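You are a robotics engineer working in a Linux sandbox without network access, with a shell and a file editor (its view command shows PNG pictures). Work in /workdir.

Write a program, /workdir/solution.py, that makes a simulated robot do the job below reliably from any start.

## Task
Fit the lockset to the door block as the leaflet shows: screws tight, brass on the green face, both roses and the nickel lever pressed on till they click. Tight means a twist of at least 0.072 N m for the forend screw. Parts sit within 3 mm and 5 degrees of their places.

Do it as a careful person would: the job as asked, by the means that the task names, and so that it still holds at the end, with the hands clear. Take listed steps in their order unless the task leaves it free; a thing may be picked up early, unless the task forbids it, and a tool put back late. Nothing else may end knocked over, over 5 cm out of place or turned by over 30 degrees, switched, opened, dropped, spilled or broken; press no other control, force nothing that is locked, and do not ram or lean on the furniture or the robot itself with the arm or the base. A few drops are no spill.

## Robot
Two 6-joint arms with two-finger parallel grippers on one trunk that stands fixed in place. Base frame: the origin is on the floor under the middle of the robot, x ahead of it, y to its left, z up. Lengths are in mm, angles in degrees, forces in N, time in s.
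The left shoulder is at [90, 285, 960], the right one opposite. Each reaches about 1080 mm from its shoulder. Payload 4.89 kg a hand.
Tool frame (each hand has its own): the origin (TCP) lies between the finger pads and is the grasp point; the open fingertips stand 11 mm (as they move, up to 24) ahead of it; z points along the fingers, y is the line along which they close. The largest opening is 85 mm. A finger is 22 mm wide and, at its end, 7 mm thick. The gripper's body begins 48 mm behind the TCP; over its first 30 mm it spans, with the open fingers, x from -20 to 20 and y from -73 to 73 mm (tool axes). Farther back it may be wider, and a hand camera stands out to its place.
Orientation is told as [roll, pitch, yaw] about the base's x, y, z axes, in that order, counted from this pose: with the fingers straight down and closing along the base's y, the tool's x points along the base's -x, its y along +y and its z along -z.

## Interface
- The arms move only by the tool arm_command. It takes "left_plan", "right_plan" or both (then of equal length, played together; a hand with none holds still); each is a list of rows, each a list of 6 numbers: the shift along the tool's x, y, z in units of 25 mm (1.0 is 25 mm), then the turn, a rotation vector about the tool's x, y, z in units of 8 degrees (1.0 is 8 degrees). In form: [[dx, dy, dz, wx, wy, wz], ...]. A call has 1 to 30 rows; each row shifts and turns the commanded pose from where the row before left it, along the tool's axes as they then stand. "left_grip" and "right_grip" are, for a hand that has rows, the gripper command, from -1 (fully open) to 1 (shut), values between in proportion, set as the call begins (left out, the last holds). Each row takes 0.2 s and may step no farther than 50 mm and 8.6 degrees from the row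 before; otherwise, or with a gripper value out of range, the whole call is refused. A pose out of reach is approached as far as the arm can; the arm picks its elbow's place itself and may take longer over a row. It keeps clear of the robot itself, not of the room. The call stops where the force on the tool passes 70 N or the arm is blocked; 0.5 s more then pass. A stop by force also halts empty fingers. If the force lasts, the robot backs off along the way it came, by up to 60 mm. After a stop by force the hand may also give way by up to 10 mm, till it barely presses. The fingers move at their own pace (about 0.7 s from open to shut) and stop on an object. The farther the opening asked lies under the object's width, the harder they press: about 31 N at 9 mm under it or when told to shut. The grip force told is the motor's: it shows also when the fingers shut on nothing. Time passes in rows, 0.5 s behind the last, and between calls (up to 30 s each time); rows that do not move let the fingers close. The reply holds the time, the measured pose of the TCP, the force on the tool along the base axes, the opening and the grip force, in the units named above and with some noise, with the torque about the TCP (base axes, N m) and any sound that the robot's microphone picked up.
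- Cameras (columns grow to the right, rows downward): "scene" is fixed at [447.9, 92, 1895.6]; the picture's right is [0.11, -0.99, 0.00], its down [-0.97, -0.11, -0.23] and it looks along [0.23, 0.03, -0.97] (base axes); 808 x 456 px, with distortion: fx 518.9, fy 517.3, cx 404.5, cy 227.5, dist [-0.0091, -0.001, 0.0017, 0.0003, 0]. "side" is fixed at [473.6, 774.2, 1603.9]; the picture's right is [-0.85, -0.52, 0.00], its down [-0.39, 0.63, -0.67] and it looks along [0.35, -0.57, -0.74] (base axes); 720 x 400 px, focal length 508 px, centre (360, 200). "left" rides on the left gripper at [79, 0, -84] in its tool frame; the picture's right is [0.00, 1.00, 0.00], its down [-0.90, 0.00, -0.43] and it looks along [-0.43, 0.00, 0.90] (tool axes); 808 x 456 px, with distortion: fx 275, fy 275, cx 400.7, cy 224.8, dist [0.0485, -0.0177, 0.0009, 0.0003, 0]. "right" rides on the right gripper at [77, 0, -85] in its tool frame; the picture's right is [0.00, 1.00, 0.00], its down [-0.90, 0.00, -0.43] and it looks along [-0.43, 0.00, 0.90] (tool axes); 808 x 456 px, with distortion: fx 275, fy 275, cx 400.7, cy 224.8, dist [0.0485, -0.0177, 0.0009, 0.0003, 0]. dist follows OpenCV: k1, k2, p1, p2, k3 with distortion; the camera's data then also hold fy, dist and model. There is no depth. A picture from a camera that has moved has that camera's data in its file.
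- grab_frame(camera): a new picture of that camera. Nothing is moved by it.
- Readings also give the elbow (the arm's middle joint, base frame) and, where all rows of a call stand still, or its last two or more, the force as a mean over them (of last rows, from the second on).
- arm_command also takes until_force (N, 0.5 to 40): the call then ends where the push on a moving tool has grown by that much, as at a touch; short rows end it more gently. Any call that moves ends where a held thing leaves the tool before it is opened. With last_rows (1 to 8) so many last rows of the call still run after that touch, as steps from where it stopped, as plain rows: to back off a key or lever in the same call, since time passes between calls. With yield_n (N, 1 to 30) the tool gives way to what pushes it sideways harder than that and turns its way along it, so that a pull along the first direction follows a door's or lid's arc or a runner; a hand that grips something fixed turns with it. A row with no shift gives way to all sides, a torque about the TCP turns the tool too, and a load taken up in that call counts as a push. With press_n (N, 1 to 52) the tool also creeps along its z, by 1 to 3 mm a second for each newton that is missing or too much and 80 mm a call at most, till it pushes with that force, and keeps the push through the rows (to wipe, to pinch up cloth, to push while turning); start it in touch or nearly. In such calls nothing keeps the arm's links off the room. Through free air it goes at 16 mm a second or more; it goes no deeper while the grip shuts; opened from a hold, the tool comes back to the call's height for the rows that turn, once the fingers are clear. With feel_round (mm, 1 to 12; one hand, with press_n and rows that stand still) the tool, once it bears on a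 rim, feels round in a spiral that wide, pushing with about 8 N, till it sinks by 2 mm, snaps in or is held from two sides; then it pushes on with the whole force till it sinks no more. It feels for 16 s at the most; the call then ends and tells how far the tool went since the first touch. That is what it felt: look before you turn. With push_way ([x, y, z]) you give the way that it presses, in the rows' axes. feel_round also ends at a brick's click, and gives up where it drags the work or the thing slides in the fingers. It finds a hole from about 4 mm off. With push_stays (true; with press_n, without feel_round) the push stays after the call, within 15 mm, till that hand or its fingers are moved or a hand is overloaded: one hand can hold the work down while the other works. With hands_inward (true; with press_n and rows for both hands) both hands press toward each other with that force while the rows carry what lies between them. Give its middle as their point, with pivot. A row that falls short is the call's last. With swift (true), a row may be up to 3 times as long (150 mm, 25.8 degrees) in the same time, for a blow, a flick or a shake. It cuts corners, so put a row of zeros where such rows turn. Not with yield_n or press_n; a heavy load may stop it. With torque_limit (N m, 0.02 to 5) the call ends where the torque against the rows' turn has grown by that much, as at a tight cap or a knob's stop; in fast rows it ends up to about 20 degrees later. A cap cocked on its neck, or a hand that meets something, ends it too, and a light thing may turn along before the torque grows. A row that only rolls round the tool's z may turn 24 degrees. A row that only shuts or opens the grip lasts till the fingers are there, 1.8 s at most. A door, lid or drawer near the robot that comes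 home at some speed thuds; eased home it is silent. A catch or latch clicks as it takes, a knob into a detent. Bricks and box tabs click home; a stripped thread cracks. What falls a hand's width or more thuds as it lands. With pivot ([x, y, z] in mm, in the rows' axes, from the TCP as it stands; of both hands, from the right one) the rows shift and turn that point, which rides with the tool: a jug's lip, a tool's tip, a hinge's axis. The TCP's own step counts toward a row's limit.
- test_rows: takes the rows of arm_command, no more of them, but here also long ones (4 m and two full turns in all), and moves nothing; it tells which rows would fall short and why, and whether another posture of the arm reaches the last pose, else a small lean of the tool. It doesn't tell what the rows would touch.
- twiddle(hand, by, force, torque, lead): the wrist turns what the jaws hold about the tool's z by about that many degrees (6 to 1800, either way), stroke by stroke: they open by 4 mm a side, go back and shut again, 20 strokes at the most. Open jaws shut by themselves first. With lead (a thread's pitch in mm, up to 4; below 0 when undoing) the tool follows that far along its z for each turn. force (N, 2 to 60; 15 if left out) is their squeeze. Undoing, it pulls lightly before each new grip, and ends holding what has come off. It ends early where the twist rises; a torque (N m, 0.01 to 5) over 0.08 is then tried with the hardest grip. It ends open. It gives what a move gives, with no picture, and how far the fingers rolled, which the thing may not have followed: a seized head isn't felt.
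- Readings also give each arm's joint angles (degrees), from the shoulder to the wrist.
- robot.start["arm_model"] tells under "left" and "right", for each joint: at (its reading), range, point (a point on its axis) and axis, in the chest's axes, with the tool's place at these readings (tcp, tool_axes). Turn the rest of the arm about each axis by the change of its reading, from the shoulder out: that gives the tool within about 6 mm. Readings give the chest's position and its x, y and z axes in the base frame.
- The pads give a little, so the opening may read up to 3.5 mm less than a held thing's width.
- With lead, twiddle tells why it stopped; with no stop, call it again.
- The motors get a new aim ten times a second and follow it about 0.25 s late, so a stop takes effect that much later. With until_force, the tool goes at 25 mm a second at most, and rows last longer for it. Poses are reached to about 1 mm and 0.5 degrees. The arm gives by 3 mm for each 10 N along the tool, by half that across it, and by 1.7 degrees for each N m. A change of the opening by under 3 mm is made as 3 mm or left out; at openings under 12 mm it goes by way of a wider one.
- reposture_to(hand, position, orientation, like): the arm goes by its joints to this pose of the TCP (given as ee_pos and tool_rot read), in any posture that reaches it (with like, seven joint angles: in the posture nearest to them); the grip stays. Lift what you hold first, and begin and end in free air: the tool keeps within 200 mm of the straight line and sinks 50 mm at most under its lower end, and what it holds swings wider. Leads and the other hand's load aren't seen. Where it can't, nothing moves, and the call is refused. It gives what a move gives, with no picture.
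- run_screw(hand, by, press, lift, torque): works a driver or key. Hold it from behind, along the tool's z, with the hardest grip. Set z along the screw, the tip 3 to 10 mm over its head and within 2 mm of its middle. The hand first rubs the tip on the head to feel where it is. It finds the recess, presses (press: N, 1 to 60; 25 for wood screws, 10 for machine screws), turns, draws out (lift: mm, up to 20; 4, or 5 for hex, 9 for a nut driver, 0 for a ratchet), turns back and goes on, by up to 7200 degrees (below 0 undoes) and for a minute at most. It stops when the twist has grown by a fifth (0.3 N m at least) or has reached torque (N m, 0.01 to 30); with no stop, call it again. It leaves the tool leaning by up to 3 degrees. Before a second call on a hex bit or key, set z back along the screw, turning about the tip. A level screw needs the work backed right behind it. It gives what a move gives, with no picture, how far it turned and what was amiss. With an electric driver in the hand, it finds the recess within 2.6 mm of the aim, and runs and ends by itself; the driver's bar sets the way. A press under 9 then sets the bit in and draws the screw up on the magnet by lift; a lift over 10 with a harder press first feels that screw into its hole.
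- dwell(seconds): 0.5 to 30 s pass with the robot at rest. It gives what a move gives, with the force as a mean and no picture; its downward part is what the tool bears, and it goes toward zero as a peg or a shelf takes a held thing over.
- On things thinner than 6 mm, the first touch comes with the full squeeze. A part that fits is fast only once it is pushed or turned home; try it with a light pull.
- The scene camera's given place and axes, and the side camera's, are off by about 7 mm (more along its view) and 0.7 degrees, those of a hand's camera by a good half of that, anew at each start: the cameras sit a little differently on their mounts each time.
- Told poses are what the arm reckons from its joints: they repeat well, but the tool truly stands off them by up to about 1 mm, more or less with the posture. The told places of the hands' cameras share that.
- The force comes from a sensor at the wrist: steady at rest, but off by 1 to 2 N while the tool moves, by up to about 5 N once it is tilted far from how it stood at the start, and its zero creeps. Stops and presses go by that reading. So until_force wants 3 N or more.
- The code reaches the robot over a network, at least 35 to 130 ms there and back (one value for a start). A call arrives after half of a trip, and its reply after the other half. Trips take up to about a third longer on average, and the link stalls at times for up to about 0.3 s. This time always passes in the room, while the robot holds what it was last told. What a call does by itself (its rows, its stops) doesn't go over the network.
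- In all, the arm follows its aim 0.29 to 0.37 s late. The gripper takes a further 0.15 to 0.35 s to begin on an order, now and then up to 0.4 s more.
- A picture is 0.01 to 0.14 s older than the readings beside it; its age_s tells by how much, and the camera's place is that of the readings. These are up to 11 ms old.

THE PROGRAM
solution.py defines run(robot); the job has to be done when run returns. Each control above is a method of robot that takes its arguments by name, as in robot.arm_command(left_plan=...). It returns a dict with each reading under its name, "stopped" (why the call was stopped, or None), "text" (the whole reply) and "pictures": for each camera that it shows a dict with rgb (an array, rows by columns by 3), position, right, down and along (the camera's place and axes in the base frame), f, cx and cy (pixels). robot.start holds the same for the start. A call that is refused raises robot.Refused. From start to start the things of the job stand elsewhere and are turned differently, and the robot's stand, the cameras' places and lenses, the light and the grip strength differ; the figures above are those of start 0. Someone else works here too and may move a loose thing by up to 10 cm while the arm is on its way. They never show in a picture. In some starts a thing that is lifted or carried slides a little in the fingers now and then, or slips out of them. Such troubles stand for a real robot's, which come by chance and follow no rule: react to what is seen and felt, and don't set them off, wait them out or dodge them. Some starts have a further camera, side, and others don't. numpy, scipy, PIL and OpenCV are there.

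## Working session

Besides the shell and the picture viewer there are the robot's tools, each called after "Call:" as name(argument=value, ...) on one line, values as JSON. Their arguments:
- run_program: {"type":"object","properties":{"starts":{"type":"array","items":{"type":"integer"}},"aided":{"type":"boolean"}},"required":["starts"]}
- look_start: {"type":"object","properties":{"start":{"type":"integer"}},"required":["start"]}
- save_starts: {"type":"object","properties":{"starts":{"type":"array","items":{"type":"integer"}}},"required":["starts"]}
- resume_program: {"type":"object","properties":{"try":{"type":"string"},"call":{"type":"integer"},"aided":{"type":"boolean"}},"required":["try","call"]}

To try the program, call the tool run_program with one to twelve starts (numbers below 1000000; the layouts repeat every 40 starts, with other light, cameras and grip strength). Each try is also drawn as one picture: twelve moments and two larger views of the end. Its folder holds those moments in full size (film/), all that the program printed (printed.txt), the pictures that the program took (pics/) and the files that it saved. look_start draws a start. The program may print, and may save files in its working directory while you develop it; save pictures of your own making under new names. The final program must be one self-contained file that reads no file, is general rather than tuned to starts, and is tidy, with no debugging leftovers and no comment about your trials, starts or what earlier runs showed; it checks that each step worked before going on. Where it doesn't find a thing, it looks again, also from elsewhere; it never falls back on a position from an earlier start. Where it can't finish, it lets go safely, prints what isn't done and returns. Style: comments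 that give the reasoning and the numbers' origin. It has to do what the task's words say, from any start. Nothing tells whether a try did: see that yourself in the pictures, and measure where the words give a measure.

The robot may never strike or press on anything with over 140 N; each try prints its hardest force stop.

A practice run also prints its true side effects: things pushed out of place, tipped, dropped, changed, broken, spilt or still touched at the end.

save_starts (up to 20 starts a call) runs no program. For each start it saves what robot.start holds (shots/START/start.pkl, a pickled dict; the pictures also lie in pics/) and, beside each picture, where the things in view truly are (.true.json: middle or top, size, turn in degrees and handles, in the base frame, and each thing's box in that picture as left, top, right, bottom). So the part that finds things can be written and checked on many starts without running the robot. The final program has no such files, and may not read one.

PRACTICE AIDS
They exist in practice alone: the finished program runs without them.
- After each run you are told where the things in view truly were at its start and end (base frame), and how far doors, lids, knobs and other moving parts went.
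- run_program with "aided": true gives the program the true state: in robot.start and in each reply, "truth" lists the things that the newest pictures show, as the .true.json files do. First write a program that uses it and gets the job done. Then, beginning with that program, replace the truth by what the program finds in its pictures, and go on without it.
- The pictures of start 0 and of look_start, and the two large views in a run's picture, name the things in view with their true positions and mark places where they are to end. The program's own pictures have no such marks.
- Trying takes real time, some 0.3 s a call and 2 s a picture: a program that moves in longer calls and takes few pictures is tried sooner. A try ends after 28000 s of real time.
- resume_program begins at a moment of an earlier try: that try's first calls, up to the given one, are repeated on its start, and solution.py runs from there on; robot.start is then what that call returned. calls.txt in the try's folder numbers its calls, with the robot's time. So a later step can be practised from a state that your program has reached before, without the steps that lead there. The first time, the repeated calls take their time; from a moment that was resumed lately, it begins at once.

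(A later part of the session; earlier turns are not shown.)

```bash
cd /workdir; cat src/p5_plan.py
```

```text
# ---------------------------------------------------------------------------
# Choosing hands and grasps.  A pose's "ease" is the smaller of the degrees left
# to a joint's end and a like figure for the gap to the nearest obstacle.
# ---------------------------------------------------------------------------

EASY = 22.0       # more ease than this is no better
NO_WAY = -99.0
BACK = 40.0       # how far behind a grasp the straight approach begins
AHEAD = 10.0      # how far before its stroke a part is brought to the door
OVER_TABLE = box((-130, 300), (-560, 560), (-DOOR_HEIGHT, 170))   # in the door's axes
PARKED = {hand: frame((430, side * 520, 1090), -Z, -X) for hand, side in zip(HANDS, (1, -1))}


def yawed(degrees):
    return Rotation.from_rotvec(np.outer(degrees, Z), degrees=True)


def gaps(shape, poses, solids):
    """How far a shape keeps from these solids at each of these poses."""
    balls = shape.balls[::1 + len(shape.balls) // 60]
    return (Solids(solids).distance(carry(poses, balls[:, :3])) - balls[:, 3]).min(-1)


class Cell(Arms):
    """The arms among the things on the table."""

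    def __init__(self, robot):
        super().__init__(robot)
        self.parts, self.furniture = make_parts(), make_furniture()
        self.door = None
        self.backing = None       # the hand that is pressing on something, and must stay
        self.unknown = 275.0      # how high the things stand that have not been found yet
        self.trails = {hand: self.joints(hand)[None] for hand in HANDS}   # the postures that each arm has come through
        self.rng = np.random.default_rng(1)

    def call(self, control, **arguments):
        """Any call may show that a hand has lost what it held: its fingers have then closed further."""
        reply = super().call(control, **arguments)
        told = "left the tool" in str(reply["stopped"])
        for hand in HANDS:
            part = self.held(hand)
            if part and self.opening(hand) < max(told * (part.grasp.width - 4), 1.5):
                part.lose(self.where(part))
                raise Trouble(f"the {part.name} has slipped out of the {hand} hand")
        return reply

    def held(self, hand):
        return next((part for part in self.parts + self.furniture if part.hand == hand), None)

    def busy(self, hand):
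        return hand == self.backing or self.held(hand) is not None

    def where(self, part):
        return self.tool(part.hand) @ inv(part.grasp.pose) if part.hand else part.pose

    def things(self, but=None):
        """The solids of the door and of all that is known to be on the table or in a hand."""
        solids = [] if but is DOOR else DOOR.at(self.door @ shift(0, 0, -1))  # the forend lies sunk in it
        for part in self.parts + self.furniture:
            if part is not but and self.where(part) is not None and not (but is DOOR and part.fitted):
                solids += part.shape.at(self.where(part))
        return solids

    def solids(self, but=None, nor=None):
        """Everything that stands still.  What is not fast to the door counts 1.5 mm larger all round."""
        solids = list(FIXED)
        if self.unknown:
            solids.append(box((450, 1600), (-1200, 1200), (TABLE, TABLE + self.unknown)))
        if self.door is not None:
            solids += DOOR.at(self.door) + [s.at(self.door) for s in WALL]
        for part in self.parts + self.furniture:
            if part is not nor and part.pose is not None:
                solids += [s.grown(0 if part.fitted else 1.5) for s in part.shape.at(part.pose) if part is not but]
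                solids += DRIVERS.at(part.pose) * (part.shape is TOOL_BLOCK)
        return solids

    def riding(self, hand, opening=None):
        """The balls of a hand and of what it holds, in the tool's axes."""
        balls, part = hand_balls(self.opening(hand) if opening is None else opening), self.held(hand)
        if part:
            own = part.shape.balls
            balls = np.r_[balls, np.c_[carry(inv(part.grasp.pose), own[:, :3]), own[:, 3]]]
        return balls

    def bulk(self, hand):
        """The balls of a whole arm as it stands, in the base frame."""
        centres, radii = arm_balls(hand, self.joints(hand), self.riding(hand))
        return np.c_[centres[0], radii]

    def move(self, hand, tool, opening=None, yielding=False):
        """Take a hand to a pose by a free way; the other one yields if it can and must."""
        goal, other = joints_for(hand, tool), OTHER[hand]
        if leeway(goal) < -2:
            raise NoWay(f"a pose is out of the {hand} arm's reach")
        if opening is not None and opening < self.opening(hand) - 10:
            self.grip(hand, opening)   # before it sets out, so that it can go where wider fingers would not
        balls = self.riding(hand)
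        if opening is not None:
            balls = np.r_[balls, hand_balls(opening)[:FINGER_BALLS + 12]]
        while True:
            space = Space(hand, balls, self.solids(), self.bulk(other))
            # A part is carried low, and well inside the table's edge, wherever there is such a way.
            limits = [OVER_TABLE.at(self.door), None] if self.held(hand) else [None]
            paths = (space.route(self.joints(hand), goal, self.trails[hand], self.rng, over)
                     for over in limits if space.clearance(goal)[0] > -7)
            path = next((path for path in paths if path is not None), None)
            if path is not None:
                break
            if yielding or self.busy(other) or self.parked(other):
                raise NoWay(f"there is no free way for the {hand} hand")
            self.move(other, PARKED[other], yielding=True)
        self.trails[hand] = np.r_[self.trails[hand][-12:], path[1:]]
        stopped = self.follow(hand, path, opening)
        if stopped:
            kind = NoWay if stopped == "out of reach" else Trouble
            raise kind(f"the {hand} hand was stopped on its way: {stopped}")

    def parked(self, hand):
        return apart(self.tool(hand), PARKED[hand])[0] < 30

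    def park(self, hand):
        """Take a hand out of the way, if it is free to go."""
        if not self.parked(hand) and not self.busy(hand):
            self.move(hand, PARKED[hand])

    def ease(self, hand, ways, opening, solids, other=None):
        """The ease of each of many ways; a way is a row of tool poses that are passed in turn."""
        joints = joints_for(hand, ways)
        ease = np.minimum(leeway(joints).min(1), EASY)
        ease[np.nan_to_num(np.abs(np.diff(joints, axis=1))).max((1, 2), initial=0) > 40] = NO_WAY
        space = Space(hand, hand_balls(opening), solids, other) if ease.max() > 0 else None
        for k in range(ways.shape[1]):
            left = np.flatnonzero(ease > 0)
            if len(left):
                gap = space.clearance(joints[left, k], grasping=True)
                ease[left] = np.minimum(ease[left], 6 + 2 * gap)
        return np.where(ease > 0, ease, NO_WAY)

    def pick_ease(self, hand, grasp, poses, solids):
        """The ease of taking a part in this grasp from each of these poses."""
        tools = poses @ grasp.pose
        ways = np.stack([tools @ shift(0, 0, -BACK), tools @ shift(0, 0, -BACK / 2), tools,
                         shift(0, 0, grasp.lift) @ tools], 1)
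        return self.ease(hand, ways, grasp.opening, solids)

    def homes(self, part):
        """The poses at which a part is equally at home; a screw may go in turned any way, as a rose may."""
        return self.door @ part.home @ (ROSE if part.shape is SCREW else part.shape).twins

    def fit_ease(self, hand, part, grasp, solids):
        """The ease of putting a held part home, for each of its twin poses there."""
        homes = self.homes(part)
        tools = [homes @ shift(0, 0, out) @ grasp.pose for out in np.linspace(part.stroke + AHEAD, part.short + 3, 3)]
        ways = np.stack(tools + [tools[-1] @ shift(0, 0, -BACK)], 1)
        return self.ease(hand, ways, grasp.opening, solids)

    def meeting(self, part, hands, grasps, solids):
        """The best pose at which a part may pass from a giver to a taker, with its ease.

        It is sought low over the table and well inside its edge, in case the part should fall.
        """
        places = np.random.default_rng(1).uniform((-150, -450, -120), (150, 450, 170), (4000, 3))
        poses = self.door @ poses_at(places, Rotation.random(len(places), random_state=1)) @ shift(-part.shape.middle)
        risk = 0.03 * (places[:, 2] + 120) + 0.06 * np.maximum(-70 - places[:, 0], 0)
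        ways = [np.stack([poses @ g.pose, poses @ g.pose @ shift(0, 0, -BACK)], 1) for g in grasps]
        ease = np.minimum(np.min([leeway(joints_for(hand, way)).min(1) for hand, way in zip(hands, ways)], 0), EASY)
        best = [k for k in np.argsort(risk - ease)[:100] if ease[k] > 0]
        if not best:
            return NO_WAY, None
        ease = np.min([self.ease(hand, way[best], g.opening, solids) for hand, way, g in zip(hands, ways, grasps)], 0)
        ease[gaps(part.shape, poses[best], solids) < 30] = NO_WAY
        for k, its_ease in sorted(zip(best, ease), key=lambda pair: risk[pair[0]] - pair[1])[:8]:
            bulks = [arm_balls(hand, joints_for(hand, way[k]), hand_balls(g.opening))
                     for hand, way, g in zip(hands, ways, grasps)]
            links = len(LINK_RADII)
            between = min((cdist(a[0][0, :links], b[0][back]) - a[1][:links, None] - b[1]).min()
                          for a, b in (bulks, bulks[::-1]) for back in (0, 1))
            if its_ease > 0 and between > 8:
                return its_ease - risk[k] / 2, poses[k]
        return NO_WAY, None

    @staticmethod
    @functools.cache
    def agree(a, b):
        """Whether two hands can hold a part in these grasps at once, and come and go."""
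        for me, it in ((a, b), (b, a)):
            still, moving = hand_balls(it.width), hand_balls(me.opening)
            for back in (0, BACK / 2, BACK):
                between = cdist(carry(me.pose @ shift(0, 0, -back), moving[:, :3]), carry(it.pose, still[:, :3]))
                if (between - moving[:, 3:] - still[:, 3]).min() < 3:
                    return False
        return True

    def picks(self, part, grasps, pose, solids):
        """For each hand and grasp that can take a part lying at pose: the ease, and the best twin of that pose."""
        on_its_head = part.shape is SCREW and pose[2, 2] < -0.9   # it is then alike from all round, as a rose is
        picks, poses = {}, pose @ (ROSE if on_its_head else part.shape).twins
        for hand, grasp in itertools.product(HANDS, grasps):
            ease = self.pick_ease(hand, grasp, poses, solids)
            if ease.max() > 0:
                picks[hand, grasp] = ease.max(), poses[ease.argmax()]
        return picks

    def chain(self, part, pose=None):
        """The best row of (hand, grasp, pose) steps that ends in a grasp fit to put the part home.

        The first step takes it from where it lies, or would lie at pose, or else tells how
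        it is held; each further one is a handover.  Returns the chain's worth, and the chain.
        """
        solids, grasps = self.solids(but=part), list(part.grasps)
        if part.hand and pose is None:
            first = {(part.hand, part.grasp): (EASY, self.where(part))}
            grasps.append(part.grasp)
        else:
            first = self.picks(part, grasps, part.pose if pose is None else pose, solids)
        last = {(hand, grasp): self.fit_ease(hand, part, grasp, solids).max()
                for hand in part.fitters for grasp in grasps if grasp.fits}
        last = {step: ease for step, ease in last.items() if ease > 0}

        # Each handover is a chance to drop the part, and costs about half of all the ease there is.
        chains = [((a,), min(first[a][0], last[a])) for a in first if a in last]
        if max([ease for _, ease in chains], default=0) < EASY / 2 and part.shape is not SCREW:
            for a, c in itertools.product(first, last):
                ease = min(first[a][0], last[c])
                if c[1] is part.grasp:
                    continue
                if a[0] != c[0]:
                    chains += [((a, c), ease)] * self.agree(a[1], c[1])
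                else:
                    chains += [((a, (OTHER[a[0]], b), c), ease) for b in part.grasps
                               if self.agree(a[1], b) and self.agree(b, c[1])]

        def worth(steps, ease):
            return ease - 10 * (len(steps) - 1) - sum(grasp.cost for _, grasp in steps)

        best, met = (-math.inf, None), {}
        for steps, ease in sorted(chains, key=lambda chain: -worth(*chain)):
            if worth(steps, ease) <= best[0] + 2 or (len(met) > 25 and best[1]) or len(met) > 150:
                break
            poses = [first[steps[0]][1]]
            for a, b in zip(steps, steps[1:]):
                if ease > 0 and (a, b) not in met:
                    met[a, b] = self.meeting(part, (a[0], b[0]), (a[1], b[1]), solids)
                if ease > 0:
                    ease = min(ease, met[a, b][0])
                    poses.append(met[a, b][1])
            if ease > 0 and worth(steps, ease) > best[0]:
                best = worth(steps, ease), [(*step, pose) for step, pose in zip(steps, poses)]
        return best

    def places(self, part):
        """Free poses on the table at which a held part can be laid down, the easiest and nearest first."""
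        count, solids = 1500, self.solids(but=part)
        spots = self.rng.uniform((-130, -420, -DOOR_HEIGHT), (150, 420, -DOOR_HEIGHT), (count, 3))
        poses = (self.door @ poses_at(spots, yawed(self.rng.uniform(0, 360, count)))
                 @ self.rng.choice(part.rests, count) @ self.rng.choice(part.shape.twins, count))
        room = gaps(part.shape, poses, self.things(but=part))
        poses, room = poses[room > 30], room[room > 30]
        # It may hang askew, so that the fingers meet the table first; it is then let go a little above it.
        for above in (6, 12, 20):
            ease = self.pick_ease(part.hand, part.grasp, shift(0, 0, above) @ poses, solids)
            if ease.max() > 0:
                break
        far = np.linalg.norm((poses - self.where(part))[:, :2, 3], axis=1)
        return [poses[k] for k in np.argsort(far / 40 - ease - np.minimum(room, 100) / 10) if ease[k] > 0]

    def presses(self, part, hand):
        """The easiest way for a hand to press a fitted part toward the door with its fingertips.

        Returns the ease, the tool's pose as it touches, and the fingers' opening.
        """
        if part.shape is ROSE:
            height, opening, rolls = ROSE_HEIGHT, 22, np.arange(0, 360, 15)   # on both sides of the hole
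        elif part.shape is LOCK:
            height, opening, rolls = 0, 0, (0, 180)                           # between the bolts
        else:
            height, opening = 27 if part.shape is CYLINDER else 55.4, 0       # on the knob, or across the handle
            rolls = 0, 20, 40, 140, 160, 180, 200, 220, 320, 340
        grasps = [pinch((0, 0, height), turn(Z, roll)[:3, 1], -Z, tilt, 0, opening)
                  for roll in rolls for tilt in (-70, -58, -45, -30, -15, 0, 15, 30, 45, 58, 70)]
        touches = self.door @ part.home @ np.array([grasp.pose for grasp in grasps])
        ways = np.stack([shift(part.pose[:3, 2] * out) @ touches for out in (2, 20, 38)], 1)
        other = self.bulk(OTHER[hand]) if self.busy(OTHER[hand]) else None
        ease = self.ease(hand, ways, opening, self.solids(but=part), other)
        best = (ease - [2 * grasp.cost for grasp in grasps]).argmax()
        return ease[best], touches[best], opening

    def shove(self, part, goals, cost):
        """The best way to slide a thing over the table to one of these poses: hand, tool pose and goal."""
        solids, things = self.solids(but=part), self.things(but=part)
        # It need not keep farther from the others than it is now.
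        least = min(gaps(part.shape, part.pose[None], things)[0] - 1.5, 6)
        free = [k for k in np.argsort(cost)[:600]
                if gaps(part.shape, line(part.pose, goals[k], 5), things).min() > least]
        free = free[:15] + free[15::1 + len(free) // 50]
        best, tracks = (-math.inf, None), np.array([line(part.pose, goals[k], 8) for k in free])
        for hand, grasp, twin in itertools.product(HANDS, part.grasps, part.shape.twins) if free else ():
            ease = self.pick_ease(hand, grasp, (part.pose @ twin)[None], solids)[0]
            if ease > 0:
                ease = np.minimum(ease, np.minimum(self.pick_ease(hand, grasp, goals[free] @ twin, solids),
                                                   self.ease(hand, tracks @ twin @ grasp.pose, grasp.width, solids)))
                worth = np.where(ease > 0, np.minimum(ease, 14) - grasp.cost - cost[free], -np.inf)
                if worth.max() > best[0]:
                    best = worth.max(), (hand, grasp, twin, goals[free[worth.argmax()]])
        if best[1] is None:
            raise NoWay(f"the {part.name} cannot be slid")
        return best[1]

    def room_for(self, part, block):
        """Poses to which a block could be slid so that a hand gets at a part, and how far off each is."""
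        picks = self.picks(part, part.grasps + part.nips, part.pose, self.solids(but=part, nor=block))
        own = Solids(block.shape.solids + DRIVERS.solids * (block.shape is TOOL_BLOCK))
        goals, cost = self.near(block.pose, 120, 800)
        free = np.zeros(len(goals), bool)
        for hand, grasp in sorted(picks, key=lambda pick: pick[1].cost - min(picks[pick][0], 14))[:30]:
            tools = picks[hand, grasp][1] @ grasp.pose @ np.array([np.eye(4), shift(0, 0, -BACK)])
            centres, radii = arm_balls(hand, joints_for(hand, tools), hand_balls(grasp.opening))
            free |= (own.distance(carry(inv(goals), np.concatenate(centres))) > np.tile(radii, 2) + 6).all(1)
        return goals[free], cost[free]

    def sweep(self, part):
        """The solids that a part passes through on its way home."""
        return [s for out in np.arange(0, part.stroke + AHEAD + 8, 8)
                for s in part.shape.at(self.door @ part.home @ shift(0, 0, out))]

    def near(self, pose, most, count):
        """Many poses on the table round this one, and how far off each is: a degree counts as a millimetre."""
        steps = yawed(self.rng.uniform(0, 360, count)).apply(np.outer(self.rng.uniform(0, most, count), X))
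        yaws = self.rng.uniform(-20, 20, count) * self.rng.uniform(0, 1, count)
        poses = shift(pose[:3, 3]) @ poses_at(steps, yawed(yaws)) @ shift(-pose[:3, 3]) @ pose
        return poses, np.linalg.norm(steps, axis=1) + np.abs(yaws)
```

```bash
cd /workdir; cat src/p2_parts.py
```

```text
# ---------------------------------------------------------------------------
# The things.  Sizes were measured in close pictures from the hand cameras.
# The door's axes: origin in the middle of its upper edge, x along that edge
# from the cylinder's hole toward the spindle's, y out of the green face, z up.
# Every part's axes are laid so that it goes home along its own -z.
# ---------------------------------------------------------------------------

TABLE = 720.0                  # over the floor, as the fingertips feel it
DOOR_HEIGHT = 180.0            # of the door's upper edge over the table
FACE = 22.1                    # half the door's thickness
SPINDLE = np.array([30.0, 0.0, -57.0])
OVAL = np.array([-27.0, 0.0, -57.0])
SCREW_HOLES = (68.0, -68.0)
PLATE, ROSE_HEIGHT = 6.4, 10.0  # how far a rose's base plate and the rose stand off the door


class Shape:
    """Solids, flat marks on them (holes, painted lines), and how many turns about z change nothing."""

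    def __init__(self, solids, marks=(), turns=1):
        self.solids, self.marks = solids, list(marks)
        self.twins = np.array([turn(Z, 360 * k / turns) for k in range(turns)])
        self.balls = np.concatenate([s.balls() for s in solids])
        self.middle = np.average([s.pose[:3, 3] for s in solids], 0, [s.size.prod() for s in solids])
        self.radius = np.linalg.norm(self.balls[:, :3] - self.middle, axis=1).max() + 5

    def at(self, pose):
        return [s.at(pose) for s in self.solids]


def mark(middle, out, length, width, rounded=False):
    return Solid(frame(middle, out, X), (length, width, 0), rounded * width / 2)


DOOR = Shape(
    [box((-120, 120), (-FACE, FACE), (-112, 0)), box((-85, 85), (-FACE, FACE), (-169, -112)),
     box((-110, 110), (-60, 60), (-180, -169)), bar(SPINDLE - (FACE + PLATE) * Y, SPINDLE + (FACE + PLATE) * Y, 43.2),
     box((55.5, 82.5), (-45, 45), (-169, -131.4)), box((-82.5, -55.5), (-45, 45), (-169, -131.4))],
    [mark((0, 0, 0), Z, 160.8, 22.8), mark((0, 0, -3.2), Z, 108.6, 14.2), mark((0, 14.1, 0), Z, 240, 0)]
    + [mark((x, 0, -3.2), Z, 4.3, 4.3, True) for x in SCREW_HOLES]
    + [mark(OVAL + FACE * out, out, 31.2, 18.1, True) for out in (Y, -Y)]
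    + [mark(SPINDLE + (FACE + PLATE) * out, out, 13, 13, True) for out in (Y, -Y)])
LOCK = Shape([box((-80, 80), (-11, 11), (-2.6, 0)), box((-54, 54), (-6.5, 6.5), (-78.5, -2.6)),
              box((-44, -12), (-4.7, 4.7), (0, 18)), box((20.2, 39.6), (-5.8, 5.8), (0, 12.5))],
             [mark((x, 0, 0), Z, 5.4, 5.4, True) for x in SCREW_HOLES]
             + [mark(OVAL + 6.5 * out, out, 31.2, 18.1, True) for out in (Y, -Y)]
             + [mark(SPINDLE + 6.5 * out, out, 19, 19, True) for out in (Y, -Y)])
SCREW = Shape([bar((0, 0, -4.5), (0, 0, 0), 8), bar((0, 0, -24), (0, 0, -4.5), 4.5)],
              [mark((0, 0, 0), Z, 5.3, 5.3, True)])
ROSE = Shape([bar((0, 0, 0), (0, 0, ROSE_HEIGHT), 51.6)],
             [mark((0, 0, ROSE_HEIGHT), Z, 12.1, 12.1, True), mark((0, 0, 0), -Z, 45, 45, True)], turns=24)
CYLINDER = Shape([box((-14.8, 14.8), (-8.3, 8.3), (-46, 0), 8.3), box((-19.3, 19.3), (-12.7, 12.7), (0, 3.5), 12.7),
                  bar((0, 0, 3.5), (0, 0, 11), 10.7), box((-13, 13), (-5, 5), (11, 27))], turns=2)
NICKEL_LEVER = Shape([bar((-8.8, 0, 46), (99.8, 0, 46), 18.7), bar((0, 0, 0), (0, 0, 46), 18)],
                     [mark((0, 0, 0), -Z, 8.6, 8.6)])
BRASS_LEVER = Shape(NICKEL_LEVER.solids + [box((-4, 4), (-4, 4), (-86.3, 0))])

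# What else stands on the table, each with its origin on the table top.
LOCK_IN_BLOCK = shift(0, 0, 90.8)
SLOTTED_BLOCK = Shape([box((-75, 75), (-30, 30), (0, 43.6))], turns=2)
LOADED_BLOCK = Shape(SLOTTED_BLOCK.solids + LOCK.at(LOCK_IN_BLOCK), [m.at(LOCK_IN_BLOCK) for m in LOCK.marks])
DRILLED_BLOCK = Shape([box((-75, 75), (-28, 28), (0, 18))], turns=2)
TOOL_BLOCK = Shape([box((-95, 95), (-35, 35), (0, 70)), box((21, 63), (-21, 21), (100, 226), 6),
                    bar((-42, 0, 100), (-42, 0, 196), 30)])
# The two drivers in it spin at a touch, so they get more room; the electric one's way bar stands out at its sides.
DRIVERS = Shape([bar((42, 0, 70), (42, 0, 230), 62), box((34, 50), (-39, 39), (98, 118)),
                 bar((-42, 0, 70), (-42, 0, 200), 40)])
LEAFLET = Shape([box((0, 300), (-210, 210), (-2, 0)).at(shift(0, 0, 5.5) @ turn(Y, -60)),
                 box((5, 193), (-210, 210), (0, 1))])

# The door's clamp is screwed to the table, so the table and the wall behind it are known with the door.
TABLE_CORNER, TABLE_SIZE = shift(-200, -650, -DOOR_HEIGHT), (560, 1300)  # less the strip by the wall
LEAFLET_PATCH = shift(120, -150, -DOOR_HEIGHT), (385, 790)               # it stands behind the door, facing it
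FLOOR = box((-1000, -197), (-1500, 1500), (-182, -180))                  # the speckled floor shows through here
# The strip by the wall is not searched, and is kept clear of, 10 cm high, whatever may lie there.
WALL = [box((520, 700), (-3000, 3000), (-900, 1500)), box((360, 520), (-650, 650), (-DOOR_HEIGHT, -80))]


def resting(shape, axis, degrees):
    """The pose in which a shape, tipped so far, lies on a table at height 0."""
    pose = turn(axis, degrees)
    low = min((s.pose[2, 3] - np.abs(s.pose[2, :3]) @ (s.size / 2 - s.corner * (X + Y))
               - s.corner * np.linalg.norm(s.pose[2, :2])) for s in shape.at(pose))
    return shift(0, 0, -low) @ pose


SCREW_LYING = resting(SCREW, Y, -83.5)   # on the rim of its head and on its tip


class Grasp:
    """A way to hold a part: the tool's pose in the part's axes, and the part's width there."""

    def __init__(self, pose, width, fits=True, spare=12, cost=0.0, lift=45.0):
        """fits tells whether the part can be put home so; spare is how much wider the fingers open.

        lift is how far it is raised straight up at first: the lock stands 32 mm deep in its block.
        """
        self.pose, self.width, self.opening = pose, width, min(width + spare, 85)
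        self.fits, self.cost, self.lift, self.failed = fits, cost, lift, False

    def but(self, pose):
        """This grasp as it has turned out."""
        grasp = copy.copy(self)
        grasp.pose = pose
        return grasp


def pinch(point, closing, approach, tilt, depth, width, cost=0.0, **more):
    """The grasp in which the pads meet a part at point, and reach depth past it along approach.

    Tilted about the closing line, they do so with one corner, and the point lies
    as far inside the pad's end as inside its side.
    """
    sine, cosine = abs(math.sin(math.radians(tilt))), math.cos(math.radians(tilt))
    inside = min(depth / (sine + cosine), 11) if tilt else 11
    ahead = (depth - inside * sine) / cosine
    return Grasp(frame(point, approach, np.cross(closing, approach)) @ turn(Y, tilt)
                 @ shift(np.sign(tilt) * (11 - inside), 0, ahead - fingertip(width)), width,
                 cost=cost + abs(tilt) / 40, **more)


class Part:
    """A loose thing: its shape, the ways to hold it, its place on the door, and where it is now."""

    def __init__(self, name, shape, brass, rests, grasps=(), home=None, stroke=0.0, short=0.0, nips=()):
        """rests are the ways it can lie, the likeliest first.  nips are further grasps, to get it out of a corner.

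        brass tells its colour where that is needed to know it, and is None elsewhere.
        At stroke from its home it is still some 4 mm clear of the hole's rim.  A light
        push leaves it short of home by so much: the rest takes a snap, or the thread.
        """
        self.name, self.shape, self.brass, self.rests = name, shape, brass, rests
        self.home, self.stroke, self.short = home, stroke, short
        own = Solids(shape.solids)

        def leaves_room(grasp):
            return all((own.distance(carry(grasp.pose @ shift(0, 0, -back), balls[:, :3])) > balls[:, 3] - 0.6).all()
                       for back, balls in [(0, hand_balls(grasp.width + 2))]
                       + [(back, hand_balls(grasp.opening)) for back in (0, 15, 30)])

        self.grasps, self.nips = list(filter(leaves_room, grasps)), list(filter(leaves_room, nips))
        self.pose = None              # where it lies or sits, in the base frame, if that is known
        self.hand = self.grasp = None  # while it is held
        self.lost_at = None           # where it was last known to be, once it is missed
        self.was = None               # where a block stood before it was slid aside
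        self.misses = []              # where the fingers found nothing to hold
        self.fitted = False           # it sits in the door, though perhaps not yet home
        self.fast = not short         # it has snapped or been tightened, if it has to
        self.fitters = HANDS

    def same(self, a, b):
        """Whether it would lie at about the same place at these two poses."""
        return np.linalg.norm(carry(a, self.shape.middle) - carry(b, self.shape.middle)) < 0.3 * self.shape.radius + 4

    def credit(self, seen):
        """How far a fit is to be believed: less where the fingers have come up empty before."""
        return seen.share - 0.08 * sum(self.same(seen.pose, miss) for miss in self.misses)

    def lose(self, pose):
        self.lost_at = carry(pose, self.shape.middle)
        self.pose = self.hand = self.grasp = None
        self.fitted, self.fast = False, not self.short


def lock_grasps():
    grasps = [pinch((-24, 0, 9), side * Y, -Z, tilt, 7.5, 10, spare=10)
              for side in (-1, 1) for tilt in (-35, -20, 0, 20, 35)]
    # Lying flat, it can only be taken across its whole height, between the two bolts.
    grasps += [pinch((4, 0, -39.2), a * Z, b * Y, tilt, 5, 78.5, fits=False)
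               for a, b in itertools.product((-1, 1), repeat=2) for tilt in (-40, -20, 0, 20, 40)]
    return grasps


def screw_grasps():
    """Across the head, which lies near the pads' edge so that most of the shank stands free."""
    return [Grasp(frame((0, 0, -2), -X, side * Z) @ turn(Y, side * lean)
                  @ shift(side * aside, 0, depth - fingertip(8.8)), 8.8, spare=8, cost=(side < 0) + abs(lean) / 20)
            for side in (1, -1) for lean, aside, depth in ((-6.5, 6, 3.3), (-14, 3, 1.5), (5, 6, 2.4))]


def screw_nips():
    """Where it lies hemmed in, a leaning hand can nip it from any side and carry it to a better place.

    One that has fallen on its head and stands there is best taken by its shank.
    """
    down = SCREW_LYING[:3, :3].T @ -Z
    nips = [pinch((0, 0, -11), closing, down, tilt, 2.4, 26 * abs(closing[2]) + 8.8 * abs(closing[1]),
                  spare=6, fits=False, cost=3 * abs(closing[2]), lift=14)
            for closing in (turn(down, askew)[:3, 1] for askew in range(0, 360, 4))
            for tilt in (-56, -50, -44, -38, -32, -20, 0, 20, 32, 38, 44, 50, 56)]
    return nips + [Grasp(frame((0, 0, -12), -X, side * Z) @ turn(Y, side * 45) @ shift(side * 4.5, 0, -fingertip(4)),
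                         4, fits=False, spare=14, cost=-5, lift=20) for side in (1, -1)]


def cylinder_grasps():
    tilts = (-70, -55, -40, -25, -12, 0, 12, 25, 40, 55, 70)
    grasps = [pinch((0, 0, 22), X, -Z, tilt, 10, 28.3) for tilt in tilts]
    grasps += [pinch((0, 0, 21), Y, -Z, tilt, 9, 10, cost=2) for tilt in tilts]
    return grasps + [pinch((0, 0, -24), closing, side * approach, tilt, 7, width, fits=False)
                     for closing, approach, width in ((X, Y, 29.6), (Y, X, 16.6))
                     for side in (-1, 1) for tilt in (-40, -20, 0, 20, 40)]


def lever_grasps():
    # Flat on the corner, the pads square the lever up and push right behind its neck.
    grasps = [pinch((0, 0, 40), side * Y, turn(Y, angle)[:3, 0], 0, 14, 18.7, spare=16)
              for side in (-1, 1) for angle in (-18, 0, 20, 40, 60, 80)]
    # By the neck alone, the hand may lean along the door.
    grasps += [pinch((0, 0, 24), side * turn(Z, angle)[:3, 1], turn(Z, angle)[:3, 0], 0, 10, 18, cost=3)
               for side in (-1, 1) for angle in (-40, -22, 22, 40)]
    for a, b in itertools.product((-1, 1), repeat=2):
        grasps += [pinch((0, 0, 22), a * X, b * Y, tilt, 8, 18, fits=False) for tilt in (-30, 0, 30)]
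        grasps += [pinch((along, 0, 46), a * closing, b * approach, tilt, 8, 18.7, fits=False)
                   for along in (40, 65) for closing, approach in ((Z, Y), (Y, Z))
                   for tilt in (-45, -25, 0, 25, 45)]
    return grasps


def nips_round(points, axis, widths, depth):
    """Grasps from all round an axis, at these points on it.  widths are those across the axis, the larger one first."""
    grasps = []
    for point, roll, tilt in itertools.product(points, range(0, 360, 20), (-50, -25, 0, 25, 50)):
        closing, approach = (frame(0 * Z, axis, X + Z) @ turn(Z, roll))[:3, :2].T
        width = widths[1] + (widths[0] - widths[1]) * abs(math.cos(math.radians(roll)))
        grasps += [pinch(point, side * closing, approach, tilt, depth, width, fits=False, spare=10, lift=20)
                   for side in (-1, 1)]
    return grasps


def lock_nips():
    """By the faces of the case, from below and from its ends."""
    ways = [((x, 0, -66), Z) for x in (-40, 0, 40)]
    ways += [((-42 * end, 0, z), end * X) for end in (-1, 1) for z in (-25, -62)]
    return [pinch(point, side * Y, approach, tilt, 16, 13, fits=False)
            for point, approach in ways for side in (-1, 1) for tilt in (-50, -25, 0, 25, 50)]


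def make_parts():
    """The parts, in the order in which the leaflet fits them."""
    def on_face(place, side, height, x):
        return frame(place + side * (FACE + height) * Y, side * Y, x)

    def rose(name, side):
        # The fingertips stay 3.5 mm off the rose's back, or they meet the door before it snaps.
        grasps = [pinch((0, 0, 7), Y, -Z, tilt, 3.5, 51.6) for tilt in (-50, -35, -20, 0, 20, 35, 50)]
        grasps += [pinch((0, 0, 5), X, Z, tilt, 3.5, 51.6, fits=False) for tilt in (-40, -20, 0, 20, 40)]
        nips = [pinch((0, 0, 5), Y, side * X, tilt, 6, 51.6, fits=False)
                for side in (-1, 1) for tilt in (-30, -15, 0, 15, 30)]
        return Part(name, ROSE, side > 0, [resting(ROSE, X, 0), resting(ROSE, X, 180)], grasps,
                    on_face(SPINDLE, side, 0, Z), 11, 2.0, nips)

    def lever(name, side, shape, stroke, short):
        return Part(name, shape, side > 0, [resting(shape, X, -90), resting(shape, X, 90)], lever_grasps(),
                    on_face(SPINDLE, side, ROSE_HEIGHT, -Z), stroke, short,
                    nips_round([(30, 0, 46), (55, 0, 46), (80, 0, 46)], X, (18.7, 18.7), 6)
                    + nips_round([(0, 0, 18)], Z, (18, 18), 6))

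    return [
        Part("mortise lock", LOCK, None, [resting(LOCK, X, tip) for tip in (86.6, -86.6, 0)],
             lock_grasps(), shift(0, 0, -0.5), 83, nips=lock_nips()),
        *[Part(name + " forend screw", SCREW, True, [SCREW_LYING], screw_grasps(), shift(x, 0, 3.5), 23.5, 10.0,
               screw_nips())
          for name, x in zip(("far", "near"), SCREW_HOLES)],
        rose("nickel rose", -1),
        Part("thumbturn cylinder", CYLINDER, None, [resting(CYLINDER, X, 0), resting(CYLINDER, X, 84.5)],
             cylinder_grasps(), on_face(OVAL, -1, 0, X), 50,
             nips=nips_round([(0, 0, -20), (0, 0, -34)], Z, (29.6, 16.6), 6)),
        rose("brass rose", 1),
        lever("brass lever", 1, BRASS_LEVER, 91, 0.0),
        lever("nickel lever", -1, NICKEL_LEVER, 27, 2.4)]


def make_furniture():
    """What else is on the table, the tallest first."""
    across = [pinch((x, 0, 34), Y, -Z, tilt, 12, 60) for x in (-55, -28, 0, 28, 55) for tilt in (-35, -15, 0, 15, 35)]
    by_an_end = [pinch((x, 0, 58), side * Y, -Z, tilt, 14, 70)
                 for x in (-80, 80) for side in (-1, 1) for tilt in (-70, -55, -40, -25, 25, 40, 55, 70)]
    return [Part("leaflet", LEAFLET, None, [np.eye(4)]), Part("tool block", TOOL_BLOCK, None, [np.eye(4)], by_an_end),
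            Part("slotted block", SLOTTED_BLOCK, None, [np.eye(4)], across),
            Part("drilled block", DRILLED_BLOCK, None, [np.eye(4)])]
```

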